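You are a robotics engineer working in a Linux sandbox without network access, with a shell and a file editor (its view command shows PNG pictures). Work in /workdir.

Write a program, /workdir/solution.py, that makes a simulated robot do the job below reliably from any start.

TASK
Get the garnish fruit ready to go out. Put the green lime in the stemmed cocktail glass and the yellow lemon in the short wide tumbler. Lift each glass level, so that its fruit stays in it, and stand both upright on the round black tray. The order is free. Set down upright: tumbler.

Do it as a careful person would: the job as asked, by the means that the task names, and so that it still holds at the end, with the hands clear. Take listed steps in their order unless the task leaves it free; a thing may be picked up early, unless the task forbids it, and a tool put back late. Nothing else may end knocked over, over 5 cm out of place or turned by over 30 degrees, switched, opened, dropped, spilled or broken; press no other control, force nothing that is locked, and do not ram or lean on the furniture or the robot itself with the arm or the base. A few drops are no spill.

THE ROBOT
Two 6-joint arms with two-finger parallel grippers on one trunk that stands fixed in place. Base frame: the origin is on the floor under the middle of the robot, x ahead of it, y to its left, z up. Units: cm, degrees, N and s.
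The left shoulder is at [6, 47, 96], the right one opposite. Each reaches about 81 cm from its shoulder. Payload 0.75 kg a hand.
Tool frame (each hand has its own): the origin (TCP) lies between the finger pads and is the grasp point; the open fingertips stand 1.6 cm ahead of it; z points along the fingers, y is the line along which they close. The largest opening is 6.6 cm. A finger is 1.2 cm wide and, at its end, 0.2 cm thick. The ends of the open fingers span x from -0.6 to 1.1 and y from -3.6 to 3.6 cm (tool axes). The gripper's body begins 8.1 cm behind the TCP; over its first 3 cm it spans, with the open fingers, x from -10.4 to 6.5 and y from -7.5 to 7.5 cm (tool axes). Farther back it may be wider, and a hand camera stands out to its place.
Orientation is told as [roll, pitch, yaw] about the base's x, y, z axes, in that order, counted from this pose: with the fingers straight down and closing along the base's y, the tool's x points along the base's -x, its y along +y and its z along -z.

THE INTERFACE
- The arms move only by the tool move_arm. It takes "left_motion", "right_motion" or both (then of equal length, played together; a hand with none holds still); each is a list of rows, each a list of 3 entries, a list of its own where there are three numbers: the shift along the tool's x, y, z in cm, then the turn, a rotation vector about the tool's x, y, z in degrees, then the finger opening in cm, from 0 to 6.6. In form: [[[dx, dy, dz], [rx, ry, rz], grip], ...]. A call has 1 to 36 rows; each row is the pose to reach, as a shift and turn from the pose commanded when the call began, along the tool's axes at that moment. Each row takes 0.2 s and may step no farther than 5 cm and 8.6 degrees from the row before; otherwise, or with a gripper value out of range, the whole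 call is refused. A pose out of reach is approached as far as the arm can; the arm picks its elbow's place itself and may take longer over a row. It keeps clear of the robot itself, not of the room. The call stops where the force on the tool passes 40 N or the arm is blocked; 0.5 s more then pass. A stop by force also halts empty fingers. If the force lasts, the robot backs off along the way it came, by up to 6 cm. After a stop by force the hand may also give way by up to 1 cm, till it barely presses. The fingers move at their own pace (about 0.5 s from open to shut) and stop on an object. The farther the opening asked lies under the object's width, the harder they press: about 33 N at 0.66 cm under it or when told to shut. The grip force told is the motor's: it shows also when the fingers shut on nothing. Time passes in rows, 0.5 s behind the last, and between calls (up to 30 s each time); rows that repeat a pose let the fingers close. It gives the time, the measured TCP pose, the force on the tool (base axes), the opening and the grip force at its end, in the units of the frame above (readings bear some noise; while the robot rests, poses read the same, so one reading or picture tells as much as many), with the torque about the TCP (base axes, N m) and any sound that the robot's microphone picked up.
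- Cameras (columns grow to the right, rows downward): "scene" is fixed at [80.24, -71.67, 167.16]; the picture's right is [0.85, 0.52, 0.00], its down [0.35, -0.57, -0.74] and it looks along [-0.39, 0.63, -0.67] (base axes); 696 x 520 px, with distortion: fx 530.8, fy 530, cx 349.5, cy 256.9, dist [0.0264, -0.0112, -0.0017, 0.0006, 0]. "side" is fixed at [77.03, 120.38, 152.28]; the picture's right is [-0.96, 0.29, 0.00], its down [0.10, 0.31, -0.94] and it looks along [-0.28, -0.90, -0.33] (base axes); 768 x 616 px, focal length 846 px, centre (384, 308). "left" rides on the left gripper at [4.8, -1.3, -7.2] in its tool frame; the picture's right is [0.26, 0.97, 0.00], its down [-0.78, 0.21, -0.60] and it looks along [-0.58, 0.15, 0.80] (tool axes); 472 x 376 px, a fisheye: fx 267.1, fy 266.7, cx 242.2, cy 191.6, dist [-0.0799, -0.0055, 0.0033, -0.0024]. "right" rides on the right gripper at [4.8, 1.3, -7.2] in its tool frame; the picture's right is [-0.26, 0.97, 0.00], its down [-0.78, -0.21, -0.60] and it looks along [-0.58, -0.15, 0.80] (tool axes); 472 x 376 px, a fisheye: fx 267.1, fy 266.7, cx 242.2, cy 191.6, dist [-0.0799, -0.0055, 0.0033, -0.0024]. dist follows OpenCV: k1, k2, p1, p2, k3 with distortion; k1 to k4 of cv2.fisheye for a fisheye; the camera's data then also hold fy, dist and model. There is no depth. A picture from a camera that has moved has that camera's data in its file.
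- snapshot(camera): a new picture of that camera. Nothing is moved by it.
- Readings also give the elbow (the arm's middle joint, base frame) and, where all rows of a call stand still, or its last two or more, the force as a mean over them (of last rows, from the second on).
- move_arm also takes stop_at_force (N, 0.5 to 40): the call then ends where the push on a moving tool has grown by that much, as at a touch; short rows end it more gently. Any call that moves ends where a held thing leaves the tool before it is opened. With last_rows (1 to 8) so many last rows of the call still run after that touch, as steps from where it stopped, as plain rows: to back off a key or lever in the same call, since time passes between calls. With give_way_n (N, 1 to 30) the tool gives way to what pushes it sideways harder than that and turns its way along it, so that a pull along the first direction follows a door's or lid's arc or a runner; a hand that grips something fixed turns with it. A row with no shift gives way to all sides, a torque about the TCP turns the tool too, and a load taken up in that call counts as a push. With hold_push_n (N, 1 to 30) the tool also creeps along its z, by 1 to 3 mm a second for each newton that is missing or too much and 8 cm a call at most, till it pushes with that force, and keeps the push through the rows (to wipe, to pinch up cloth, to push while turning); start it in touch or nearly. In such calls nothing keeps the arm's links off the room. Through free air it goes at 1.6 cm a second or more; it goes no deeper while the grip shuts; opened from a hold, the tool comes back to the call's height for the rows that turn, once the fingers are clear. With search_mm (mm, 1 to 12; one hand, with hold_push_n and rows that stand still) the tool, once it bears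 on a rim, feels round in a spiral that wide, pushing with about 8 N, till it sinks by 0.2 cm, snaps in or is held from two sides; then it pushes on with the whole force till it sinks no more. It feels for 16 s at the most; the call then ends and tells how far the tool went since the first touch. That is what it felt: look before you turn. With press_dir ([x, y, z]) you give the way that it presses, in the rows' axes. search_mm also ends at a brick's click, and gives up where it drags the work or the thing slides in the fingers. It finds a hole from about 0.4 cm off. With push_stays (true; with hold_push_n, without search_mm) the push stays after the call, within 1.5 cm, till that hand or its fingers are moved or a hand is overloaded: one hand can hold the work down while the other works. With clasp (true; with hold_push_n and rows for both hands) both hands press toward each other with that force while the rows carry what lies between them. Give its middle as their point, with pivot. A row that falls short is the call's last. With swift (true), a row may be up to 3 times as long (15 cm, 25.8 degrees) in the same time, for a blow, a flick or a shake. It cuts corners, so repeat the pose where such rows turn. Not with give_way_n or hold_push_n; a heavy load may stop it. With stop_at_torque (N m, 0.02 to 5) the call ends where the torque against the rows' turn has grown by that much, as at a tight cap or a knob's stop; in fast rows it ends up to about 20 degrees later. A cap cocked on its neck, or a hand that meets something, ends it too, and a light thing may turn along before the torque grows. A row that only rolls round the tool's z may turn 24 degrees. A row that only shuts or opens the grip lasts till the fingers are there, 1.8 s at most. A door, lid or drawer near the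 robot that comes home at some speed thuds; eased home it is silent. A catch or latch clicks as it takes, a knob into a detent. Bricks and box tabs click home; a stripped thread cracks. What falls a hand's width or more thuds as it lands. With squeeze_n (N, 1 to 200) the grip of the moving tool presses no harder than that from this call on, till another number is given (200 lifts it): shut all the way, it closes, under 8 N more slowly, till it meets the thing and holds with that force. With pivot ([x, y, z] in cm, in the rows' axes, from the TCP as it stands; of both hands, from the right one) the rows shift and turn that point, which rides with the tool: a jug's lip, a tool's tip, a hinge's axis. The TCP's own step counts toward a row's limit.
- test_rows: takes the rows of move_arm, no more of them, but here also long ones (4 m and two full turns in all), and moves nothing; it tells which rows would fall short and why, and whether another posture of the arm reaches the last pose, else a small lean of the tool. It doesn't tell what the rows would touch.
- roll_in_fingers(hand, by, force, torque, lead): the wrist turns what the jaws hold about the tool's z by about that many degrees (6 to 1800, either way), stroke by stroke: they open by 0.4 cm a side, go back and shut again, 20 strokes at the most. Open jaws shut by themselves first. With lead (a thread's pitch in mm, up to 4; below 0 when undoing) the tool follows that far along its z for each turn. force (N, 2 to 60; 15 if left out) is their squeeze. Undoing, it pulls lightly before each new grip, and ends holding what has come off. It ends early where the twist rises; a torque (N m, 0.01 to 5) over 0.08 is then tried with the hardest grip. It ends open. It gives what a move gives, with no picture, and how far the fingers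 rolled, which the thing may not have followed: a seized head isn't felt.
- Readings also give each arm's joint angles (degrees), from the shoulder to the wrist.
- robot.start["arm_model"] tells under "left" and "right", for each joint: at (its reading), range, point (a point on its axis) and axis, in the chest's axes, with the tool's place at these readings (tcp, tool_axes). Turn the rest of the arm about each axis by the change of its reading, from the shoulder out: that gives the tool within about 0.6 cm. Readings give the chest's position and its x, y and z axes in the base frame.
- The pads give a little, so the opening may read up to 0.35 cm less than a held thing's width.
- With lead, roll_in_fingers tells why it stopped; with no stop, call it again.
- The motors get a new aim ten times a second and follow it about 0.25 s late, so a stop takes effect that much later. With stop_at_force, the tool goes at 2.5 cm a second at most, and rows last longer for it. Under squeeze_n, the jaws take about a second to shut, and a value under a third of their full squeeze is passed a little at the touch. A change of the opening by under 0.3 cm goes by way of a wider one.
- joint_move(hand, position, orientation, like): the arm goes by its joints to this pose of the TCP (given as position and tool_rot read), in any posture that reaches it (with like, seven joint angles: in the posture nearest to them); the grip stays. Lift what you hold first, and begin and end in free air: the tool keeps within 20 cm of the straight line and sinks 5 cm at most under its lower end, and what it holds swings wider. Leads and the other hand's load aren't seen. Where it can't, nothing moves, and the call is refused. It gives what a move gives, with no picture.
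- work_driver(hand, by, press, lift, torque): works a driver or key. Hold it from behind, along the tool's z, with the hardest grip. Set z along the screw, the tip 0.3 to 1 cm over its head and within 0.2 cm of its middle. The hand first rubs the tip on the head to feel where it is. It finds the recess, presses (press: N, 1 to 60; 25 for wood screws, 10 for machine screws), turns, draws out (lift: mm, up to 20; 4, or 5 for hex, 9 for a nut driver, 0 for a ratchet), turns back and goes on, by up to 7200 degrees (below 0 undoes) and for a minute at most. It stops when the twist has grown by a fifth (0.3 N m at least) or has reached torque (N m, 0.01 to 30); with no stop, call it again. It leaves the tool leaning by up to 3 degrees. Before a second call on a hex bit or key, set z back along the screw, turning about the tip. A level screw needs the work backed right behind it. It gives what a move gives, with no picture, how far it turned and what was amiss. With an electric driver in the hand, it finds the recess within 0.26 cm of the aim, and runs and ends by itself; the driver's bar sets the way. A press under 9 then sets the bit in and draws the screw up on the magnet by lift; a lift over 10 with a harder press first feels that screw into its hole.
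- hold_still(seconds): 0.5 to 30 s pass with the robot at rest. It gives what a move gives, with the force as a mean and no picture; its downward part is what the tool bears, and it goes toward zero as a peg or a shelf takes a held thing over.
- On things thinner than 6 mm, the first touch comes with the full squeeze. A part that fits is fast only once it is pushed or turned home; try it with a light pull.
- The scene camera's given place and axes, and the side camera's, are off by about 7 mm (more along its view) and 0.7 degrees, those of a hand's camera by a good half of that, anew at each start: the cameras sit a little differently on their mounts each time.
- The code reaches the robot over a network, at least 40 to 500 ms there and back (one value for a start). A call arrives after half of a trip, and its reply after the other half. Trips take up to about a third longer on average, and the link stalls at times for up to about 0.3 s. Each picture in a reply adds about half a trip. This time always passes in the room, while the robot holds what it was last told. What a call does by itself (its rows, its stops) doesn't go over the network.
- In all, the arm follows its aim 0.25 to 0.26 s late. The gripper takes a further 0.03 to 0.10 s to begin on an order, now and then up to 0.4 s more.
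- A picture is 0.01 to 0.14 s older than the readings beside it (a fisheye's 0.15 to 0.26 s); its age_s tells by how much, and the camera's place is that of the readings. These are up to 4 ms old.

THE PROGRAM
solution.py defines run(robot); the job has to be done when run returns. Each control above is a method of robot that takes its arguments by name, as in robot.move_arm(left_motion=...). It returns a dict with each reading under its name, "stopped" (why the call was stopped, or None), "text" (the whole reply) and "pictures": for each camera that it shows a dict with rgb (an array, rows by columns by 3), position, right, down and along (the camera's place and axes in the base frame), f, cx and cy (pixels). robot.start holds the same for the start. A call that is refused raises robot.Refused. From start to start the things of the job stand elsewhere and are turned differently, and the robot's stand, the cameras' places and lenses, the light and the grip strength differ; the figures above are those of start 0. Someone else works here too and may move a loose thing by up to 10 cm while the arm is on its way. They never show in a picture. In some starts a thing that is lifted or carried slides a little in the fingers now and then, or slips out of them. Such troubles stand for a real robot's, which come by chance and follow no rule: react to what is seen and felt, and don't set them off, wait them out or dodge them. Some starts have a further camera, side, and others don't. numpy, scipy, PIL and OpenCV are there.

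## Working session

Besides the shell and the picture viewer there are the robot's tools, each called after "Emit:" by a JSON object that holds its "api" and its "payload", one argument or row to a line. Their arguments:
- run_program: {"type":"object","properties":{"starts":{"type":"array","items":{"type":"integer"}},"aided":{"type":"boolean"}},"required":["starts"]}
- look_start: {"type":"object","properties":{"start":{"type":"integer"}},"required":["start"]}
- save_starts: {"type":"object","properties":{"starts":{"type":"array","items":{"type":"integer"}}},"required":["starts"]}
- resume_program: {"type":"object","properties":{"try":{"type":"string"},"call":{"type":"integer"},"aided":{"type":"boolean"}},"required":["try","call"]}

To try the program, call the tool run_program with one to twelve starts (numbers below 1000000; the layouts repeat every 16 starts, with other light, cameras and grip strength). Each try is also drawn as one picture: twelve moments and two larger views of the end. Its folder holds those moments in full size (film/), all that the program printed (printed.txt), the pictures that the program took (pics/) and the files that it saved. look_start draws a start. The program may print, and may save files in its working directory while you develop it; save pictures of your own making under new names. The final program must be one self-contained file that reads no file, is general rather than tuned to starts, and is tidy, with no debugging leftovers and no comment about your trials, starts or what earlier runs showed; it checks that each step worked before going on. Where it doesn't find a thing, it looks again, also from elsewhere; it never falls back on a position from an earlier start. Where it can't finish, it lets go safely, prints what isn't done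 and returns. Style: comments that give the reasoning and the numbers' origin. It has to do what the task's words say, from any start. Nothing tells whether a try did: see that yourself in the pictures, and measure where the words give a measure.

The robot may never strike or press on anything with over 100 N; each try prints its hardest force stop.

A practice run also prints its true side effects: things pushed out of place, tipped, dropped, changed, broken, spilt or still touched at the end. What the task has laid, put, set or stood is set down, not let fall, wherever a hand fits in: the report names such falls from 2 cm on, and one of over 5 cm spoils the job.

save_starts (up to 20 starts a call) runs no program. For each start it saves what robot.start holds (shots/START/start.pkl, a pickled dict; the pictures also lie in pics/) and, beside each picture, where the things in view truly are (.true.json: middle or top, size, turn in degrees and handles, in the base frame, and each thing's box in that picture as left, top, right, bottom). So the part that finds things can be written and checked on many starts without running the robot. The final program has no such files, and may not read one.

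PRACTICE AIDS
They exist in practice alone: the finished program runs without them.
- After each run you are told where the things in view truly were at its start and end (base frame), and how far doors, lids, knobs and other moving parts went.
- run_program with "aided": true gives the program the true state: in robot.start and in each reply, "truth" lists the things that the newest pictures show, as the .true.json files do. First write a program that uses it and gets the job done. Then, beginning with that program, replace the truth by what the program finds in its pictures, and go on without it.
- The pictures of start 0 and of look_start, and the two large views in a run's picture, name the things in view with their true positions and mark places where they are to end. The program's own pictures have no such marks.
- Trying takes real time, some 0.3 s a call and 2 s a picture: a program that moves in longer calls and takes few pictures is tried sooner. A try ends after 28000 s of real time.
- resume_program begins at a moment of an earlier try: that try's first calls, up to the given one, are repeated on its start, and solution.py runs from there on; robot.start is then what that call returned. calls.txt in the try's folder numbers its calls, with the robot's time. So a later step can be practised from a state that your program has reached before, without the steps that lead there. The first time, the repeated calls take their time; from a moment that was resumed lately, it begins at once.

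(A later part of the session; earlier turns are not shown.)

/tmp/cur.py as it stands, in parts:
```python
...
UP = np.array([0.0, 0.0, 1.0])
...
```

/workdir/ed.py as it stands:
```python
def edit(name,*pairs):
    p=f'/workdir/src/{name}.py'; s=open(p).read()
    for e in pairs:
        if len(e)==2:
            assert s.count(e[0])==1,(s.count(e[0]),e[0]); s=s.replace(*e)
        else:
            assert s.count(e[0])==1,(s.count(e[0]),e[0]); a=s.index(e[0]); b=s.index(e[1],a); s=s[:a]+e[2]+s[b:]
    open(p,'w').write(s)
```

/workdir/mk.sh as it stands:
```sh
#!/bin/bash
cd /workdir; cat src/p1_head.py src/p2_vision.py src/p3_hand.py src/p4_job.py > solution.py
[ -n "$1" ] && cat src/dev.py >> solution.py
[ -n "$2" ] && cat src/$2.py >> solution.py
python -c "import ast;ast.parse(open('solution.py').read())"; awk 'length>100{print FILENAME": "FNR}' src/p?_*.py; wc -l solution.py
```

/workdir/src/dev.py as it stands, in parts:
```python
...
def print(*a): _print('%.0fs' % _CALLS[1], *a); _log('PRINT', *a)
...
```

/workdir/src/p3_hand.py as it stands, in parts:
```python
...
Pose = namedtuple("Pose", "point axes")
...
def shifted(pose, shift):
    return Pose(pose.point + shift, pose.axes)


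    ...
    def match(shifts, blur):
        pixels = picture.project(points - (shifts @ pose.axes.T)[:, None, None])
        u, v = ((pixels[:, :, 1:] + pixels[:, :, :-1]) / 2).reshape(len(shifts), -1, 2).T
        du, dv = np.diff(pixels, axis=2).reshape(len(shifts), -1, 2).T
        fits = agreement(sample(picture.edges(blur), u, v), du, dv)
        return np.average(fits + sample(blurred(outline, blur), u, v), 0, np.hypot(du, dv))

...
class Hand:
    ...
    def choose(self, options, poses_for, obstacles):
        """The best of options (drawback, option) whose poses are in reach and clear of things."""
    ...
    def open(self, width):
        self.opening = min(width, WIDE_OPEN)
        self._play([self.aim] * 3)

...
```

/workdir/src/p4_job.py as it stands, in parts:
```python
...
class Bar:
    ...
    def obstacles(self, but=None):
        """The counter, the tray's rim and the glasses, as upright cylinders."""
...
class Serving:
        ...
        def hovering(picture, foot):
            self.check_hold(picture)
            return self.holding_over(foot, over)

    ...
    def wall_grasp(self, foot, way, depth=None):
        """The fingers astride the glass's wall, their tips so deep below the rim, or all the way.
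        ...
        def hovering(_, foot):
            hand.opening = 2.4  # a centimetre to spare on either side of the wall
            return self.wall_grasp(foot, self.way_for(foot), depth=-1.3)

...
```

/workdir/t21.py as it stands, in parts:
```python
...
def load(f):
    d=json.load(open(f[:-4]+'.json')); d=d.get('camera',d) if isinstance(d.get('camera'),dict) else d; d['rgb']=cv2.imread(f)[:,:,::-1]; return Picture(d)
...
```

```bash
cd /workdir && sed -n 60,86p runs/037_start2005/log.txt | cut -c1-200; echo; sed -n 266,284p runs/037_start2005/log.txt | cut -c1-200; echo; sed -n 60,100p runs/037_start0/log.txt | cut -c1-200
```

```text
 67 106.2 l serve open 3 [68.9 38.9 99. ] e [-0.   0.   0.3] F9 w 0.95 q [ 13  43 -12] lemo[67.2, 35.4, 95.3, 92] tumb[67.1, 34.8, 94.7, 1] 
 68 107.4 l serve  2 [68.9 38.9 99. ] e [0.  0.1 0.6] F13 w 0.95 q [ 13  42 -12]  
 69 108.5 l serve  2 [69.  38.9 99. ] e [0.1 0.1 0.9] F13 w 0.95 q [ 13  42 -13]  
 70 109.7 l serve  2 [69.  38.9 99. ] e [0.1 0.1 0.5] F1 w 0.95 q [ 13  42 -12]  
 71 111.5 l serve open 3 [69. 39. 99.] e [0.1 0.1 0.6] F8 w 1.48 q [ 13  42 -12] lemo[67.2, 35.2, 95.3, 91] 
 72 114.7 l serve  12 [ 69.1  39.2 106.7] e [ 0.  -0.2  0.2] F27 w 1.22 q [ 11  56 -10]  
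 74 116.4 l close_in/find_glass  3 [ 67.1  39.4 110.3] e [0.  0.  0.3] F23 w 1.22 q [ 11  60 -10]  
 75 117.9 l close_in/find_glass  4 [ 61.2  36.8 110.1] e [-0.1  0.2  0.1] F21 w 1.22 q [ 2 48 -3]  
 76 119.6 l close_in/find_glass  5 [ 61.1  36.9 104.8] e [-0.2  0.3  0.1] F7 w 1.22 q [ 1 38 -3]  
 77 119.6    P25 hand tumbler 0.41(+0.18) err [ 0.74  1.11 -0.64]
 78 122.3 l serve/close_in  7 [ 67.8  31.9 104.8] e [-0.   0.2  0.2] F25 w 2.39 q [-3 47  4]  
 79 124.0 l serve/close_in  5 [ 67.7  31.9 101.8] e [-0.2  0.2  0.2] F7 w 2.39 q [-5 41  5]  
 80 124.0    P26 hand tumbler 0.42(+0.18) err [ 0.34  1.22 -0.05]
 81 126.2 l serve  4 [67.5 31.8 99.9] e [-0.1 -0.2  0.3] F18 w 2.39 q [-4 44  4]  
 82 127.7 l serve  2 [67.5 32.1 99.2] e [-0.2 -0.1 -0. ] F8 w 2.39 q [-4 44  4]  
 83 128.9 l serve  2 [67.8 32.  99.6] e [-0.  -0.   0.1] F21 w 2.39 q [-4 45  4]  
 84 131.2 l serve open 3 [67.8 32.  99.7] e [0.  0.  0.2] F19 w 1.06 q [-4 45  4]  
 85 132.3 l serve  2 [67.8 32.1 99.3] e [-0.   0.1  0.1] F9 w 1.06 q [-4 44  4]  
 86 133.4 l serve  2 [67.8 32.1 99. ] e [-0.1  0.1  0.1] F8 w 1.06 q [-4 43  4]  
 87 134.5 l serve  2 [67.8 32.1 98.8] e [-0.1  0.1  0.2] F8 w 1.06 q [-4 43  4] tumb[67.1, 34.6, 94.7, 2] 
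 88 135.7 l serve  2 [67.8 32.2 98.5] e [-0.   0.1  0.3] F9 w 1.06 q [-4 42  4]  
 89 136.8 l serve  2 [67.8 32.2 98.2] e [-0.   0.1  0.3] F9 w 1.06 q [-4 42  4]  
 90 137.9 l serve  2 [67.8 32.2 97.9] e [-0.   0.1  0.4] F8 w 1.06 q [-4 41  4]  
 91 139.9 l serve grip 5 [67.8 32.2 97.8] e [-0.   0.1  0.4] F8 w 0.68 q [-4 41  5] lemo[67.5, 35.3, 95.4, 89] tumb[67.5, 34.7, 94.8, 1]  heard: click
 92 139.9    P27 hand lemon err [ 0.36  0.98 -0.88] yaw -23 rise 72/89 mis 0.016
 94 142.7 l serve/hold_over  7 [ 67.3  32.4 100.8] e [ 0.   0.1 -0.9] F13 w 0.72 q [-3 48  4] lemo[67.0, 35.5, 98.3, 89] tumb[67.0, 34.9, 97.7, 1] 
 95 144.0 l serve/hold_over  3 [ 67.4  32.3 101.9] e [ 0.1  0.2 -0.8] F13 w 0.68 q [-3 50  4] lemo[67.1, 35.4, 99.4, 89] tumb[67.1, 34.8, 98.8, 1] 

299 407.8 l serve  2 [68.8 38.5 98.4] e [0.  0.  0.4] F9 w 0.99 q [ 14  42 -13]  
300 408.9 l serve  2 [68.8 38.5 98.2] e [0.  0.  0.6] F9 w 0.99 q [ 14  41 -14]  
301 410.0 l serve  2 [68.9 38.5 98.1] e [0.1 0.1 0.8] F9 w 0.99 q [ 14  40 -14]  
302 411.9 l serve grip 5 [68.9 38.5 98.1] e [0.1 0.  0.8] F10 w 0.65 q [ 14  40 -14] lemo[67.6, 34.5, 95.0, 92] tumb[67.4, 34.3, 94.7, 1] 
303 411.9    P46 hand lemon err [ 0.37  0.67 -0.38] yaw -35 rise 52/92 mis 0.026
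305 414.8 l serve/hold_over  7 [ 69.1  38.4 101.5] e [-0.   0.1 -0.5] F14 w 0.65 q [ 12  48 -12] lemo[67.9, 34.4, 98.4, 93] tumb[67.7, 34.3, 98.0, 1] 
306 415.9 l serve/hold_over  2 [ 69.1  38.3 102. ] e [ 0.   0.1 -0.5] F13 w 0.65 q [ 12  49 -11] lemo[67.9, 34.3, 98.9, 93] tumb[67.8, 34.2, 98.6, 1] 
307 417.8 l serve/hold_over  6 [ 65.1  42.9 102.2] e [-0.1 -0.2 -1. ] F26 w 0.65 q [ 13  45 -13] lemo[64.2, 39.0, 99.2, 91] tumb[64.0, 38.9, 98.8, 0] 
308 419.5 l serve/hold_over  5 [ 68.4  39.1 103.2] e [-0.   0.1 -0.6] F29 w 0.53 q [ 12  51 -11] lemo[67.4, 35.3, 99.8, 98] tumb[67.4, 34.9, 99.5, 4] 
310 422.0 l stand_down/hold_over  7 [68.3 39.2 99.1] e [-0.1  0.1 -0.6] F5 w 0.53 q [ 12  44 -13] lemo[67.3, 35.3, 95.7, 97] tumb[67.3, 35.0, 95.4, 4] 
311 423.2 l serve/stand_down  2 [68.3 39.2 98.8] e [-0.1  0.2 -0.6] F5 w 0.53 q [ 12  43 -13] lemo[67.3, 35.3, 95.4, 97] tumb[67.3, 35.0, 95.1, 3] 
312 424.3 l serve/stand_down  2 [68.3 39.2 98.5] e [-0.1  0.2 -0.5] F6 w 0.53 q [ 12  43 -13] lemo[67.3, 35.3, 95.1, 97] tumb[67.3, 35.0, 94.8, 4] 
313 425.4 l serve/stand_down  2 [68.4 39.3 98.5] e [ 0.   0.2 -0.2] F11 w 0.53 q [ 12  42 -13]  
314 426.6 l serve/stand_down  2 [68.4 39.3 98.4] e [0.1 0.3 0. ] F11 w 0.53 q [ 13  41 -13] tumb[67.5, 35.0, 94.8, 3] 
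315 427.7 l serve/stand_down  2 [68.4 39.2 98.4] e [ 0.1  0.2 -0.3] F20 w 0.53 q [ 13  42 -13]  
317 430.0 l serve open 3 [68.4 39.2 98.4] e [ 0.   0.2 -0.3] F11 w 1.22 q [ 13  42 -13] lemo[67.5, 35.1, 95.0, 95] tumb[67.5, 34.8, 94.7, 2]  heard: click
318 433.0 l serve  11 [ 68.5  39.3 106. ] e [ 0.1 -0.2  0.1] F27 w 1.22 q [ 11  56 -11] lemo[67.5, 35.0, 95.0, 93] 
321 435.2 l close_in/find_glass  4 [ 66.1  39.6 109.8] e [ 0.  -0.  -0.2] F9 w 1.22 q [ 11  61 -10]  
322 436.7 l close_in/find_glass  4 [ 60.6  36.8 110.1] e [-0.2  0.1  0.1] F22 w 1.22 q [ 2 54 -4]  

 67  97.5 l serve  2 [68.1 28.2 98.7] e [-0.1 -0.1  0.4] F10 w 1.04 q [ 6 36 -9] tumb[66.7, 25.6, 94.6, 1] 
 68  98.5 l serve  2 [68.1 28.2 98.8] e [-0.1 -0.1  0.2] F13 w 1.02 q [ 6 36 -9] lemo[66.7, 25.6, 94.5, 112] 
 69 100.4 l serve grip 5 [68.2 28.3 98.9] e [0.  0.  0.2] F8 w 0.65 q [ 6 36 -9] lemo[66.9, 25.6, 94.5, 114] 
 70 100.4    P25 hand lemon err [-0.49 -0.52  0.88] yaw -15 rise 50/114 mis 0.024
 72 102.9 l serve/hold_over  7 [ 67.9  28.4 101.6] e [-0.   0.  -1.2] F13 w 0.44 q [ 5 43 -8] lemo[67.2, 25.3, 97.1, 118] tumb[67.2, 25.3, 97.3, 5] 
 73 104.1 l serve/hold_over  3 [ 68.   28.4 103. ] e [ 0. -0. -1.] F13 w 0.42 q [ 5 45 -8] lemo[67.4, 25.2, 98.5, 118] tumb[67.3, 25.3, 98.7, 6] 
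 74 105.6 l serve/hold_over  4 [ 65.4  32.2 103.2] e [-0.1  0.  -1.3] F25 w 0.42 q [ 6 41 -9] lemo[64.8, 29.1, 98.8, 118] tumb[64.8, 29.1, 98.9, 5] 
 75 107.4 l serve/hold_over  5 [ 68.6  28.3 104.3] e [-0.   0.2 -0.6] F29 w 0.42 q [ 4 48 -7] lemo[68.0, 25.2, 99.8, 119] tumb[68.0, 25.2, 99.9, 6] 
 77 109.6 l stand_down/hold_over  7 [68.5 28.3 99.9] e [-0.2  0.2 -0.6] F3 w 0.37 q [ 5 40 -8] lemo[68.2, 25.1, 95.2, 123] tumb[68.1, 25.2, 95.3, 9] 
 78 110.7 l serve/stand_down  2 [68.5 28.3 99.6] e [-0.2  0.2 -0.5] F4 w 0.37 q [ 5 40 -8] lemo[68.2, 25.1, 95.0, 123] tumb[68.1, 25.2, 95.1, 10] 
 79 111.7 l serve/stand_down  2 [68.6 28.5 99.5] e [-0.   0.4 -0.3] F15 w 0.37 q [ 5 39 -8]  
 80 112.7 l serve/stand_down  2 [68.7 28.6 99.4] e [ 0.1  0.5 -0.1] F16 w 0.37 q [ 5 38 -9] lemo[68.3, 25.3, 94.9, 122] tumb[68.3, 25.3, 95.1, 9] 
 81 113.7 l serve/stand_down  2 [68.8 28.6 99.3] e [0.2 0.5 0.2] F20 w 0.37 q [ 5 38 -9]  
 82 114.8 l serve/stand_down  2 [68.7 28.4 99.4] e [ 0.   0.3 -0. ] F16 w 0.37 q [ 5 38 -8]  
 84 116.4 l serve open 3 [68.6 28.1 99.5] e [-0. -0.  0.] F1 w 1.21 q [ 5 38 -8] lemo[68.7, 25.1, 94.6, 116] tumb[68.7, 25.1, 94.7, 2] 
 85 119.2 l serve  11 [ 68.6  28.4 107.2] e [-0.1  0.1  0.3] F27 w 1.17 q [ 4 52 -6] lemo[68.8, 25.2, 94.4, 114] tumb[68.7, 25.2, 94.6, 0] 
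 88 120.9 l close_in/find_glass  3 [ 67.2  28.8 109.6] e [-0.  -0.  -0.4] F8 w 1.17 q [ 3 56 -6]  
 89 122.5 l close_in/find_glass  5 [ 59.7  26.8 109.7] e [-0.1  0.2 -0.3] F21 w 1.17 q [-7 46  2]  
 90 124.0 l close_in/find_glass  4 [ 59.6  26.8 105.1] e [-0.2  0.1 -0.1] F4 w 1.17 q [-7 37  3]  
 91 124.0    P26 hand tumbler 0.48(+0.18) err [-0.42 -0.62  0.44]
 92 126.3 l serve/close_in  7 [ 66.6  21.  105.3] e [-0.1  0.2  0.2] F23 w 2.38 q [-10  41   7]  
 93 128.0 l serve/close_in  5 [ 66.6  20.9 102.2] e [-0.1  0.1  0.1] F7 w 2.38 q [-11  36   8]  
 94 128.0    P27 hand tumbler 0.42(+0.18) err [ 0.34 -0.72  0.27]
 95 129.8 l serve  4 [67.2 20.8 99.9] e [-0.2 -0.   0.1] F6 w 2.38 q [-11  33   8]  
 96 131.2 l serve open 3 [67.2 20.9 99.5] e [-0.2  0.  -0.3] F7 w 0.95 q [-11  33   8]  
 97 132.5 l serve  2 [67.3 20.9 99.5] e [-0.1  0.1 -0. ] F4 w 0.95 q [-11  33   8]  
 98 133.5 l serve  2 [67.3 20.9 99.4] e [-0.1  0.1  0.2] F8 w 0.97 q [-11  32   8]  
 99 134.5 l serve  2 [67.4 20.9 99.3] e [0.  0.1 0.6] F10 w 0.97 q [-11  32   8]  
100 135.6 l serve  2 [67.4 20.9 99.7] e [0.  0.1 0.6] F17 w 0.95 q [-11  32   8]  
101 136.8 l serve open 3 [67.5 20.9 99.7] e [0.  0.1 0.6] F2 w 1.16 q [-11  32   8]  
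102 139.8 l serve  12 [ 67.4  20.7 107.6] e [0.1 0.1 0.4] F26 w 1.16 q [-10  46   7]  
104 141.9 l close_in/find_glass  6 [ 61.4  27.3 109.8] e [-0.1  0.  -0.2] F22 w 1.16 q [ 0 41 -2]  
105 143.5 l close_in/find_glass  5 [ 61.4  27.3 104.6] e [-0.2  0.  -0.1] F7 w 1.16 q [ 1 31 -2]  
106 143.5    P28 hand tumbler 0.47(+0.18) err [-0.03 -0.68  0.32]
107 145.9 l serve/close_in  7 [ 70.5  28.  105.3] e [-0.  -0.   0.3] F26 w 2.36 q [ 4 44 -7]  
108 147.6 l serve/close_in  5 [ 70.5  28.1 102. ] e [-0.1  0.1 -0. ] F7 w 2.36 q [ 6 39 -9]  
109 147.6    P29 hand tumbler 0.41(+0.18) err [ 0.42 -0.67  0.13]
110 149.4 l serve  4 [70.6 28.1 99.9] e [-0.   0.1  0.2] F7 w 2.36 q [ 7 35 -9]  
111 150.8 l serve open 3 [70.5 28.  99.7] e [-0.1  0.  -0. ] F6 w 0.94 q [ 7 35 -9] lemo[69.2, 25.3, 94.4, 114] tumb[69.2, 25.3, 94.6, 0] 
112 151.8 l serve  2 [70.6 28.  99.5] e [-0.1  0.   0.1] F7 w 0.94 q [ 7 35 -9]  
113 152.9 l serve  2 [70.5 27.9 99.1] e [-0.1 -0.   0.1] F10 w 0.94 q [ 7 34 -9]  
```

```bash
cd /workdir && python - <<'E'
import pickle,numpy as np
np.set_printoptions(suppress=True,precision=1,linewidth=200)
for d in ('037_start2001','035_start2001','037_start2005'):
    P=[p for p in pickle.load(open(f'runs/{d}/log.pkl','rb')) if 'hand' in p and p['hand'][4]=='left']
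    print(d,[(p['where'][-8:],round(float(np.linalg.norm(p['hand'][0]-20*p['hand'][1][:,2]-[6,47,96])),1)) for p in P[9:20]])
E
grep -c . runs/037_start2001/log.txt; for s in 0 5 2000 2001 2005; do echo $s $(grep -o " F[0-9]*" runs/037_start$s/log.txt | tr -d ' F' | sort -n | tail -8 | tr '\n' ' '); done; sed -n 38,60p runs/037_start2005/log.txt | cut -c1-180
```

```text
037_start2001 [('close_in', 49.2), ('nd_glass', 51.9), ('nd_glass', 50.3), ('close_in', 53.5), ('it_depth', 51.8), ('nd_glass', 49.9), ('close_in', 53.9), ('it_depth', 52.4), ('nd_glass', 50.4), ('close_in', 53.5), ('nd_glass', 50.3)]
035_start2001 [('close_in', 48.9), ('nd_glass', 51.5), ('nd_glass', 50.5), ('close_in', 53.7), ('it_depth', 53.1), ('nd_glass', 50.6), ('close_in', 54.2), ('it_depth', 52.3), ('nd_glass', 50.3), ('close_in', 53.6), ('it_depth', 52.2)]
037_start2005 [('nd_glass', 52.0), ('close_in', 49.4), ('nd_glass', 53.2), ('nd_glass', 48.4), ('close_in', 53.3), ('nd_glass', 47.2), ('close_in', 52.7), ('it_depth', 52.6), ('nd_glass', 48.4), ('close_in', 53.5), ('nd_glass', 46.9)]
644
0 28 28 28 28 28 29 29 29
5 28 28 28 28 28 28 28 29
2000 28 28 28 28 28 28 29 30
2001 29 29 29 29 30 30 31 31
2005 27 28 28 28 28 28 29 29
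 45  73.7 l fill/insert  2 [ 65.9  36.1 104. ] e [-0.  -0.1 -0.4] F16 w 5.43 q [ 4 30 -3] lemo[66.1, 34.9, 104.1, 93] 
 46  74.8 l fill/insert  2 [ 65.9  36.2 104.6] e [-0.1 -0.1 -0.3] F9 w 5.43 q [ 4 30 -3] lemo[66.1, 35.0, 104.7, 93] 
 47  77.0 l fill/insert  7 [ 65.8  36.3 100.4] e [-0.1  0.1 -0.2] F5 w 5.43 q [ 4 23 -3] lemo[66.0, 35.0, 100.5, 93] 
 48  78.1 l fill/insert  2 [ 65.8  36.3 100. ] e [-0.1  0.1 -0.2] F7 w 5.43 q [ 4 22 -3] lemo[66.0, 35.0, 100.0, 93] 
 49  79.3 l fill/insert  2 [65.8 36.4 99.8] e [-0.1  0.1 -0.1] F5 w 5.43 q [ 4 22 -3] lemo[66.0, 34.9, 99.8, 93] 
 50  80.4 l fill/insert  2 [65.9 36.3 99.6] e [-0.1  0.1  0.1] F8 w 5.43 q [ 4 21 -3]  
 51  81.5 l fill/insert  2 [65.9 36.3 99.6] e [-0.   0.1  0.4] F9 w 5.43 q [ 4 21 -3] lemo[66.1, 34.9, 99.6, 94] 
 52  82.7 l fill/insert  2 [66.  36.3 99.6] e [0.  0.1 0.7] F12 w 5.43 q [ 4 20 -4]  
 53  83.8 l fill/insert  2 [66.  36.3 99.7] e [0.1 0.1 0.5] F12 w 5.43 q [ 3 21 -2] lemo[66.2, 34.9, 99.8, 94] 
 54  86.4 l fill/insert open 3 [66.  36.5 99.8] e [0.1 0.2 0.6] F5 w 6.19 q [ 3 21 -2] lemo[66.7, 35.2, 95.4, 88] 
 55  89.3 l fill/insert  11 [ 66.   36.3 106.8] e [-0.  -0.2  0. ] F9 w 6.23 q [ 4 33 -4]  
 56  90.7 l find_glass  3 [ 66.   36.4 110.1] e [0.  0.1 0.1] F8 w 6.23 q [ 4 39 -3]  
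 57  92.8 l find_glass  7 [ 58.6  37.9 110.3] e [-0.   0.   0.3] F15 w 6.23 q [ 5 72 -5]  
 58  93.9 l find_glass  2 [ 58.4  37.9 109.6] e [-0.1  0.1  0.3] F24 w 6.23 q [ 5 72 -5]  
 59  93.9    P22 hand tumbler 0.45(+0.18) err [ 0.93  0.47 -0.44]
 60  96.2 l close_in/find_glass  5 [ 60.7  37.4 105.2] e [-0.2 -0.   0.1] F21 w 6.23 q [ 9 44 -7]  
 61  96.2    P23 hand tumbler 0.47(+0.18) err [ 0.67  0.85 -0.51]
 62  98.8 l serve/close_in  6 [ 68.2  39.4 105.1] e [-0.1 -0.   0.4] F10 w 2.66 q [ 12  52 -11]  
 63 101.1 l serve/close_in  5 [ 68.2  39.5 101.8] e [-0.1  0.1  0.1] F4 w 2.43 q [ 12  47 -12]  
 64 101.1    P24 hand tumbler 0.35(+0.18) err [ 2.05  0.24 -0.52]
 65 103.4 l serve  5 [68.9 39.4 99.9] e [-0.   0.2  0.6] F9 w 2.43 q [ 13  43 -13] lemo[66.7, 35.4, 95.4, 88] tumb[66.4, 35.0, 94.7, 0] 
 66 104.5 l serve  2 [68.9 39.2 99.5] e [-0.   0.3  0.8] F9 w 2.43 q [ 13  43 -13] lemo[66.7, 35.5, 95.4, 90] 
 67 106.2 l serve open 3 [68.9 38.9 99. ] e [-0.   0.   0.3] F9 w 0.95 q [ 13  43 -12] lemo[67.2, 35.4, 95.3, 92] tumb[67.1, 34.8, 94.7, 1] 
```

```bash
cd /workdir && cat > t31.py <<'E'
import re,glob,sys,numpy as np
np.set_printoptions(suppress=True,precision=2,linewidth=200)
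for d in sorted(sum([glob.glob('/workdir/runs/'+g) for g in sys.argv[1:]],[])):
    R={'tumb':[],'cock':[]}; last=''; view=None
    for l in open(d+'/log.txt'):
        m=re.match(r'\s*(\d+)\s+([\d.]+) ([lr]) (\S*) ',l)
        if m: last=m[4]
        m=re.search(r'hand (tumb|cock)\D*([\d.]+)\(.*err \[([^]]*)\]',l)
        if m:
            e=np.array(m[3].split(),float)
            if 'find_glass' in last: view=e
            elif 'serve/close_in' in last and np.abs(e).max()<4: R[m[1]].append([*view,*e,float(m[2])])
    for n,r in R.items():
        if r: r=np.array(r); print(d[14:],n,len(r),'view',r[:,:3].mean(0),r[:,:2].std(0),'hover',r[:,3:].mean(0),r[:,3:5].std(0))
E
python t31.py '037*' '036*' | sort -k2,2 -s
```

```text
036_start0 cock 10 view [-0.26 -0.07  0.37] [0.08 0.05] hover [-0.14  0.03  0.29  0.76] [0.14 0.11]
036_start2000 cock 10 view [-0.33  0.01  0.29] [0.04 0.05] hover [-0.17  0.04  0.33  0.81] [0.07 0.12]
036_start2001 cock 10 view [ 0.02 -0.46 -0.07] [0.05 0.08] hover [ 0.   -0.43 -0.21  0.87] [0.04 0.11]
036_start2005 cock 10 view [ 0.01 -0.12  0.15] [0.09 0.03] hover [-0.11 -0.14  0.13  0.86] [0.14 0.08]
036_start5 cock 10 view [-0.17 -0.11  0.31] [0.07 0.05] hover [-0.17 -0.13  0.27  0.8 ] [0.12 0.06]
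036_start6 cock 10 view [-0.1  -0.4   0.14] [0.19 0.12] hover [-0.08 -0.34  0.11  0.82] [0.27 0.14]
037_start0 cock 10 view [-0.26 -0.07  0.34] [0.07 0.05] hover [-0.15  0.09  0.32  0.72] [0.1  0.09]
037_start11 cock 10 view [ 0.04 -0.12  0.16] [0.07 0.1 ] hover [-0.05 -0.08  0.04  0.86] [0.14 0.11]
037_start2000 cock 10 view [-0.35  0.03  0.29] [0.1  0.04] hover [-0.17  0.12  0.38  0.79] [0.04 0.1 ]
037_start2001 cock 10 view [-0.1  -0.49 -0.17] [0.05 0.05] hover [ 0.   -0.42 -0.24  0.8 ] [0.06 0.1 ]
037_start2005 cock 10 view [-0.16 -0.19  0.17] [0.06 0.05] hover [-0.08 -0.17  0.1   0.82] [0.12 0.09]
037_start3 cock 10 view [-0.07 -0.17  0.1 ] [0.05 0.03] hover [-0.11 -0.12  0.14  0.79] [0.1  0.04]
037_start5 cock 10 view [-0.26 -0.13  0.26] [0.09 0.05] hover [-0.11 -0.15  0.26  0.78] [0.09 0.06]
037_start6 cock 10 view [-0.12 -0.42  0.16] [0.19 0.14] hover [-0.06 -0.35  0.15  0.74] [0.24 0.13]
036_start0 tumb 8 view [-0.22 -0.48  0.22] [0.28 0.14] hover [-0.11 -0.57  0.2   0.45] [0.25 0.12]
036_start2000 tumb 10 view [-0.17 -0.54  0.36] [0.06 0.09] hover [-0.01 -0.57  0.19  0.49] [0.25 0.07]
036_start2001 tumb 10 view [-0.06  0.04  0.11] [0.13 0.13] hover [ 0.11  0.04 -0.02  0.5 ] [0.1  0.07]
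036_start2005 tumb 10 view [ 0.23  0.65 -0.29] [0.24 0.11] hover [ 0.44  0.76 -0.22  0.49] [0.11 0.31]
036_start5 tumb 12 view [ 0.16  0.7  -0.19] [0.12 0.05] hover [ 0.71  0.44 -0.21  0.46] [0.51 0.37]
036_start6 tumb 10 view [0.08 0.03 0.28] [0.14 0.06] hover [ 0.13 -0.14  0.21  0.61] [0.09 0.12]
037_start0 tumb 10 view [-0.24 -0.64  0.43] [0.24 0.17] hover [ 0.1  -0.57  0.26  0.41] [0.32 0.1 ]
037_start11 tumb 10 view [0.08 0.09 0.23] [0.09 0.04] hover [0.18 0.12 0.09 0.56] [0.16 0.05]
037_start2000 tumb 10 view [-0.11 -0.53  0.34] [0.28 0.07] hover [ 0.08 -0.57  0.35  0.47] [0.63 0.2 ]
037_start2001 tumb 11 view [ 0.06  0.02 -0.02] [0.04 0.08] hover [ 0.37  0.05 -0.17  0.41] [0.65 0.11]
037_start2005 tumb 10 view [ 0.53  0.91 -0.51] [0.12 0.15] hover [ 0.77  0.82 -0.31  0.41] [0.5  0.33]
037_start3 tumb 10 view [-0.23 -0.22  0.41] [0.07 0.11] hover [-0.07 -0.26  0.4   0.57] [0.04 0.09]
037_start5 tumb 11 view [ 0.38  0.86 -0.4 ] [0.09 0.08] hover [0.74 0.66 0.14 0.4 ] [0.41 0.5 ]
037_start6 tumb 10 view [-0.03  0.03  0.28] [0.07 0.09] hover [ 0.04 -0.08  0.2   0.63] [0.06 0.09]
```

```bash
cd /workdir && sed 's#serve/close_in#insert/close_in#' t31.py > t32.py && python t32.py '037*' '036*' '035*' '029*' | sort -k2,2 -s | sed 's/\[0. 0.\]//g'
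```

```text
029_start0 cock 1 view [-0.01 -0.04  0.33]  hover [-0.08  0.14  0.4   0.69] 
029_start10 cock 1 view [ 0.12 -0.44  0.  ]  hover [ 0.08 -0.14  0.    0.75] 
029_start1006 cock 1 view [-0.02  0.49  0.41]  hover [0.03 0.12 0.11 0.65] 
029_start106 cock 1 view [ 0.02 -0.34  0.07]  hover [ 0.   -0.18  0.04  0.7 ] 
029_start108 cock 1 view [-0.19 -0.62  0.09]  hover [-0.04 -0.22  0.23  0.63] 
029_start3 cock 1 view [ 0.   -0.21  0.12]  hover [ 0.   -0.1   0.07  0.67] 
029_start5 cock 2 view [-0.09 -0.15  0.15] [0.01 0.01] hover [-0.07 -0.24  0.29  0.59] [0.01 0.07]
029_start7 cock 1 view [ 0.55 -0.48 -0.09]  hover [ 0.23 -0.27 -0.22  0.65] 
035_start0 cock 1 view [ 0.07 -0.06  0.31]  hover [-0.09  0.11  0.39  0.68] 
035_start1006 cock 1 view [0.17 0.54 0.44]  hover [-0.01  0.33  0.22  0.67] 
035_start106 cock 1 view [ 0.04 -0.29  0.08]  hover [-0.01 -0.13  0.05  0.7 ] 
035_start2001 cock 1 view [ 0.48 -0.66 -0.29]  hover [ 0.21 -0.38 -0.29  0.71] 
035_start3 cock 1 view [-0.09 -0.19  0.18]  hover [ 0.01 -0.11  0.07  0.67] 
035_start5 cock 1 view [-0.07 -0.13  0.15]  hover [-0.05 -0.13  0.33  0.62] 
036_start0 cock 1 view [-0.03 -0.19  0.31]  hover [-0.09  0.15  0.4   0.69] 
036_start2000 cock 1 view [-0.08  0.13  0.28]  hover [ 0.34 -0.12 -0.07  0.47] 
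036_start2001 cock 1 view [ 0.49 -0.62 -0.25]  hover [ 0.21 -0.39 -0.33  0.72] 
036_start2005 cock 1 view [-0.11 -0.15  0.14]  hover [ 0.06 -0.17  0.16  0.74] 
036_start5 cock 1 view [-0.04 -0.14  0.15]  hover [-0.02 -0.14  0.31  0.61] 
036_start6 cock 1 view [-0.36 -0.74 -0.11]  hover [-0.06 -0.39 -0.05  0.62] 
037_start0 cock 1 view [-0.06 -0.1   0.32]  hover [-0.08  0.17  0.41  0.64] 
037_start11 cock 1 view [-0.02 -0.01  0.14]  hover [ 0.09 -0.02  0.1   0.68] 
037_start2000 cock 1 view [-0.01  0.07  0.29]  hover [-0.12  0.13  0.44  0.75] 
037_start2001 cock 1 view [ 0.52 -0.64 -0.28]  hover [ 0.21 -0.38 -0.32  0.68] 
037_start2005 cock 1 view [-0.12 -0.15  0.14]  hover [ 0.04 -0.12  0.14  0.72] 
037_start3 cock 1 view [-0.04 -0.23  0.15]  hover [ 0.   -0.08  0.06  0.67] 
037_start5 cock 1 view [-0.05 -0.12  0.11]  hover [-0.02 -0.17  0.33  0.57] 
037_start6 cock 1 view [-0.37 -0.74 -0.12]  hover [-0.04 -0.36 -0.03  0.62] 
029_start0 tumb 1 view [ 0.68 -0.14 -0.27]  hover [ 0.16 -1.11  0.3   0.2 ] 
029_start1006 tumb 1 view [ 0.52 -0.06 -0.3 ]  hover [0.42 0.19 0.2  0.31] 
029_start106 tumb 1 view [ 0.63  0.5  -0.41]  hover [ 0.1  -0.09 -0.16  0.22] 
029_start108 tumb 1 view [ 0.75 -0.18 -0.36]  hover [ 0.45 -0.45 -0.13  0.37] 
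029_start3 tumb 1 view [ 0.59  0.04 -0.39]  hover [-0.44 -0.01  0.09  0.34] 
029_start5 tumb 1 view [ 0.33  0.96 -0.58]  hover [ 0.41  1.27 -0.57  0.29] 
029_start7 tumb 1 view [ 0.07 -0.39  0.12]  hover [-0.05 -0.71 -0.08  0.21] 
035_start0 tumb 1 view [ 0.76 -0.11 -0.34]  hover [-0.25 -0.58  0.53  0.19] 
035_start1006 tumb 1 view [ 0.59  0.02 -0.27]  hover [-0.12  0.24  0.52  0.31] 
035_start106 tumb 1 view [ 0.58  0.43 -0.35]  hover [ 0.12 -0.13 -0.24  0.22] 
035_start2001 tumb 1 view [ 0.71  0.32 -0.46]  hover [ 0.09  0.01 -0.12  0.3 ] 
035_start3 tumb 1 view [ 0.74  0.13 -0.5 ]  hover [-0.18 -0.56  0.1   0.2 ] 
035_start5 tumb 1 view [ 0.46  1.   -0.58]  hover [ 0.4   1.27 -0.55  0.29] 
036_start2000 tumb 1 view [1.01 0.17 0.13]  hover [-0.03 -0.57  0.25  0.22] 
036_start2001 tumb 1 view [ 0.76  0.36 -0.54]  hover [ 0.11 -0.02 -0.17  0.35] 
036_start2005 tumb 1 view [ 0.35  1.25 -0.69]  hover [ 0.46  1.25 -0.6   0.31] 
036_start5 tumb 1 view [ 0.45  0.99 -0.64]  hover [ 0.42  1.22 -0.59  0.31] 
036_start6 tumb 1 view [ 0.45 -0.18 -0.06]  hover [-0.37 -0.26 -0.09  0.39] 
037_start0 tumb 1 view [ 0.65 -0.14 -0.19]  hover [ 0.64 -0.23 -0.21  0.22] 
037_start11 tumb 1 view [ 0.5   0.04 -0.33]  hover [ 0.35 -0.2   0.32  0.36] 
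037_start2000 tumb 1 view [0.99 0.11 0.11]  hover [ 0.67 -1.22 -0.06  0.19] 
037_start2001 tumb 1 view [ 0.72  0.35 -0.49]  hover [-0.39 -0.35  0.11  0.25] 
037_start2005 tumb 1 view [ 0.3   1.23 -0.64]  hover [ 0.46  1.29 -0.6   0.3 ] 
037_start3 tumb 1 view [ 0.63  0.   -0.41]  hover [-0.17 -0.1   0.17  0.27] 
037_start5 tumb 1 view [ 0.46  1.01 -0.58]  hover [ 0.4   1.17 -0.61  0.36] 
037_start6 tumb 1 view [ 0.37 -0.14 -0.05]  hover [-0.32 -0.29 -0.1   0.36] 
```

```bash
cd /workdir && cp src/p4_job.py old/p4_037.py && python - <<'E'
from ed import edit
edit('p4_job',
("        middle = rim + (deepest / 2","    def way_for",
'''        # The middle of the fingers' part below the rim is where they touch the round wall.
        half = (deepest if depth is None else depth) / 2
        in_fingers = [0.4, 0, 1.6 - half / np.cos(np.radians(tilt))]
        return Pose(rim - half * leaning @ UP - axes @ in_fingers, axes)

'''),
("        return hand.choose(options, lambda way: [self.wall_grasp(place, way, depth)","                           self.bar.obstacles(but=self.glass))\n\n    def serve",
'''        return hand.choose(options, lambda way: [shifted(self.wall_grasp(place, way), rise * UP)
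                                                 for place in (foot, spot) for rise in (0, 7)],
'''),
("def close_in(self, viewing, hovering):","def close_in(self, viewing, hovering, trust):"),
("""        Gives the last picture and the foot's place.
""","""        trust: the share by which the near look counts towards the foot's place.
        Gives the last picture and that place.
"""),
("return picture, (seen + foot) / 2","return picture, foot + trust * (seen - foot)"),
("hovering(*self.close_in(viewing, hovering))","hovering(*self.close_in(viewing, hovering, trust=0.5))"),
("_, foot = self.close_in(viewing, hovering)","_, foot = self.close_in(viewing, hovering, trust=0.25)  # the fingers hide much of it"),
)
E
./mk.sh dev inj4
```

```text
1575 solution.py
```

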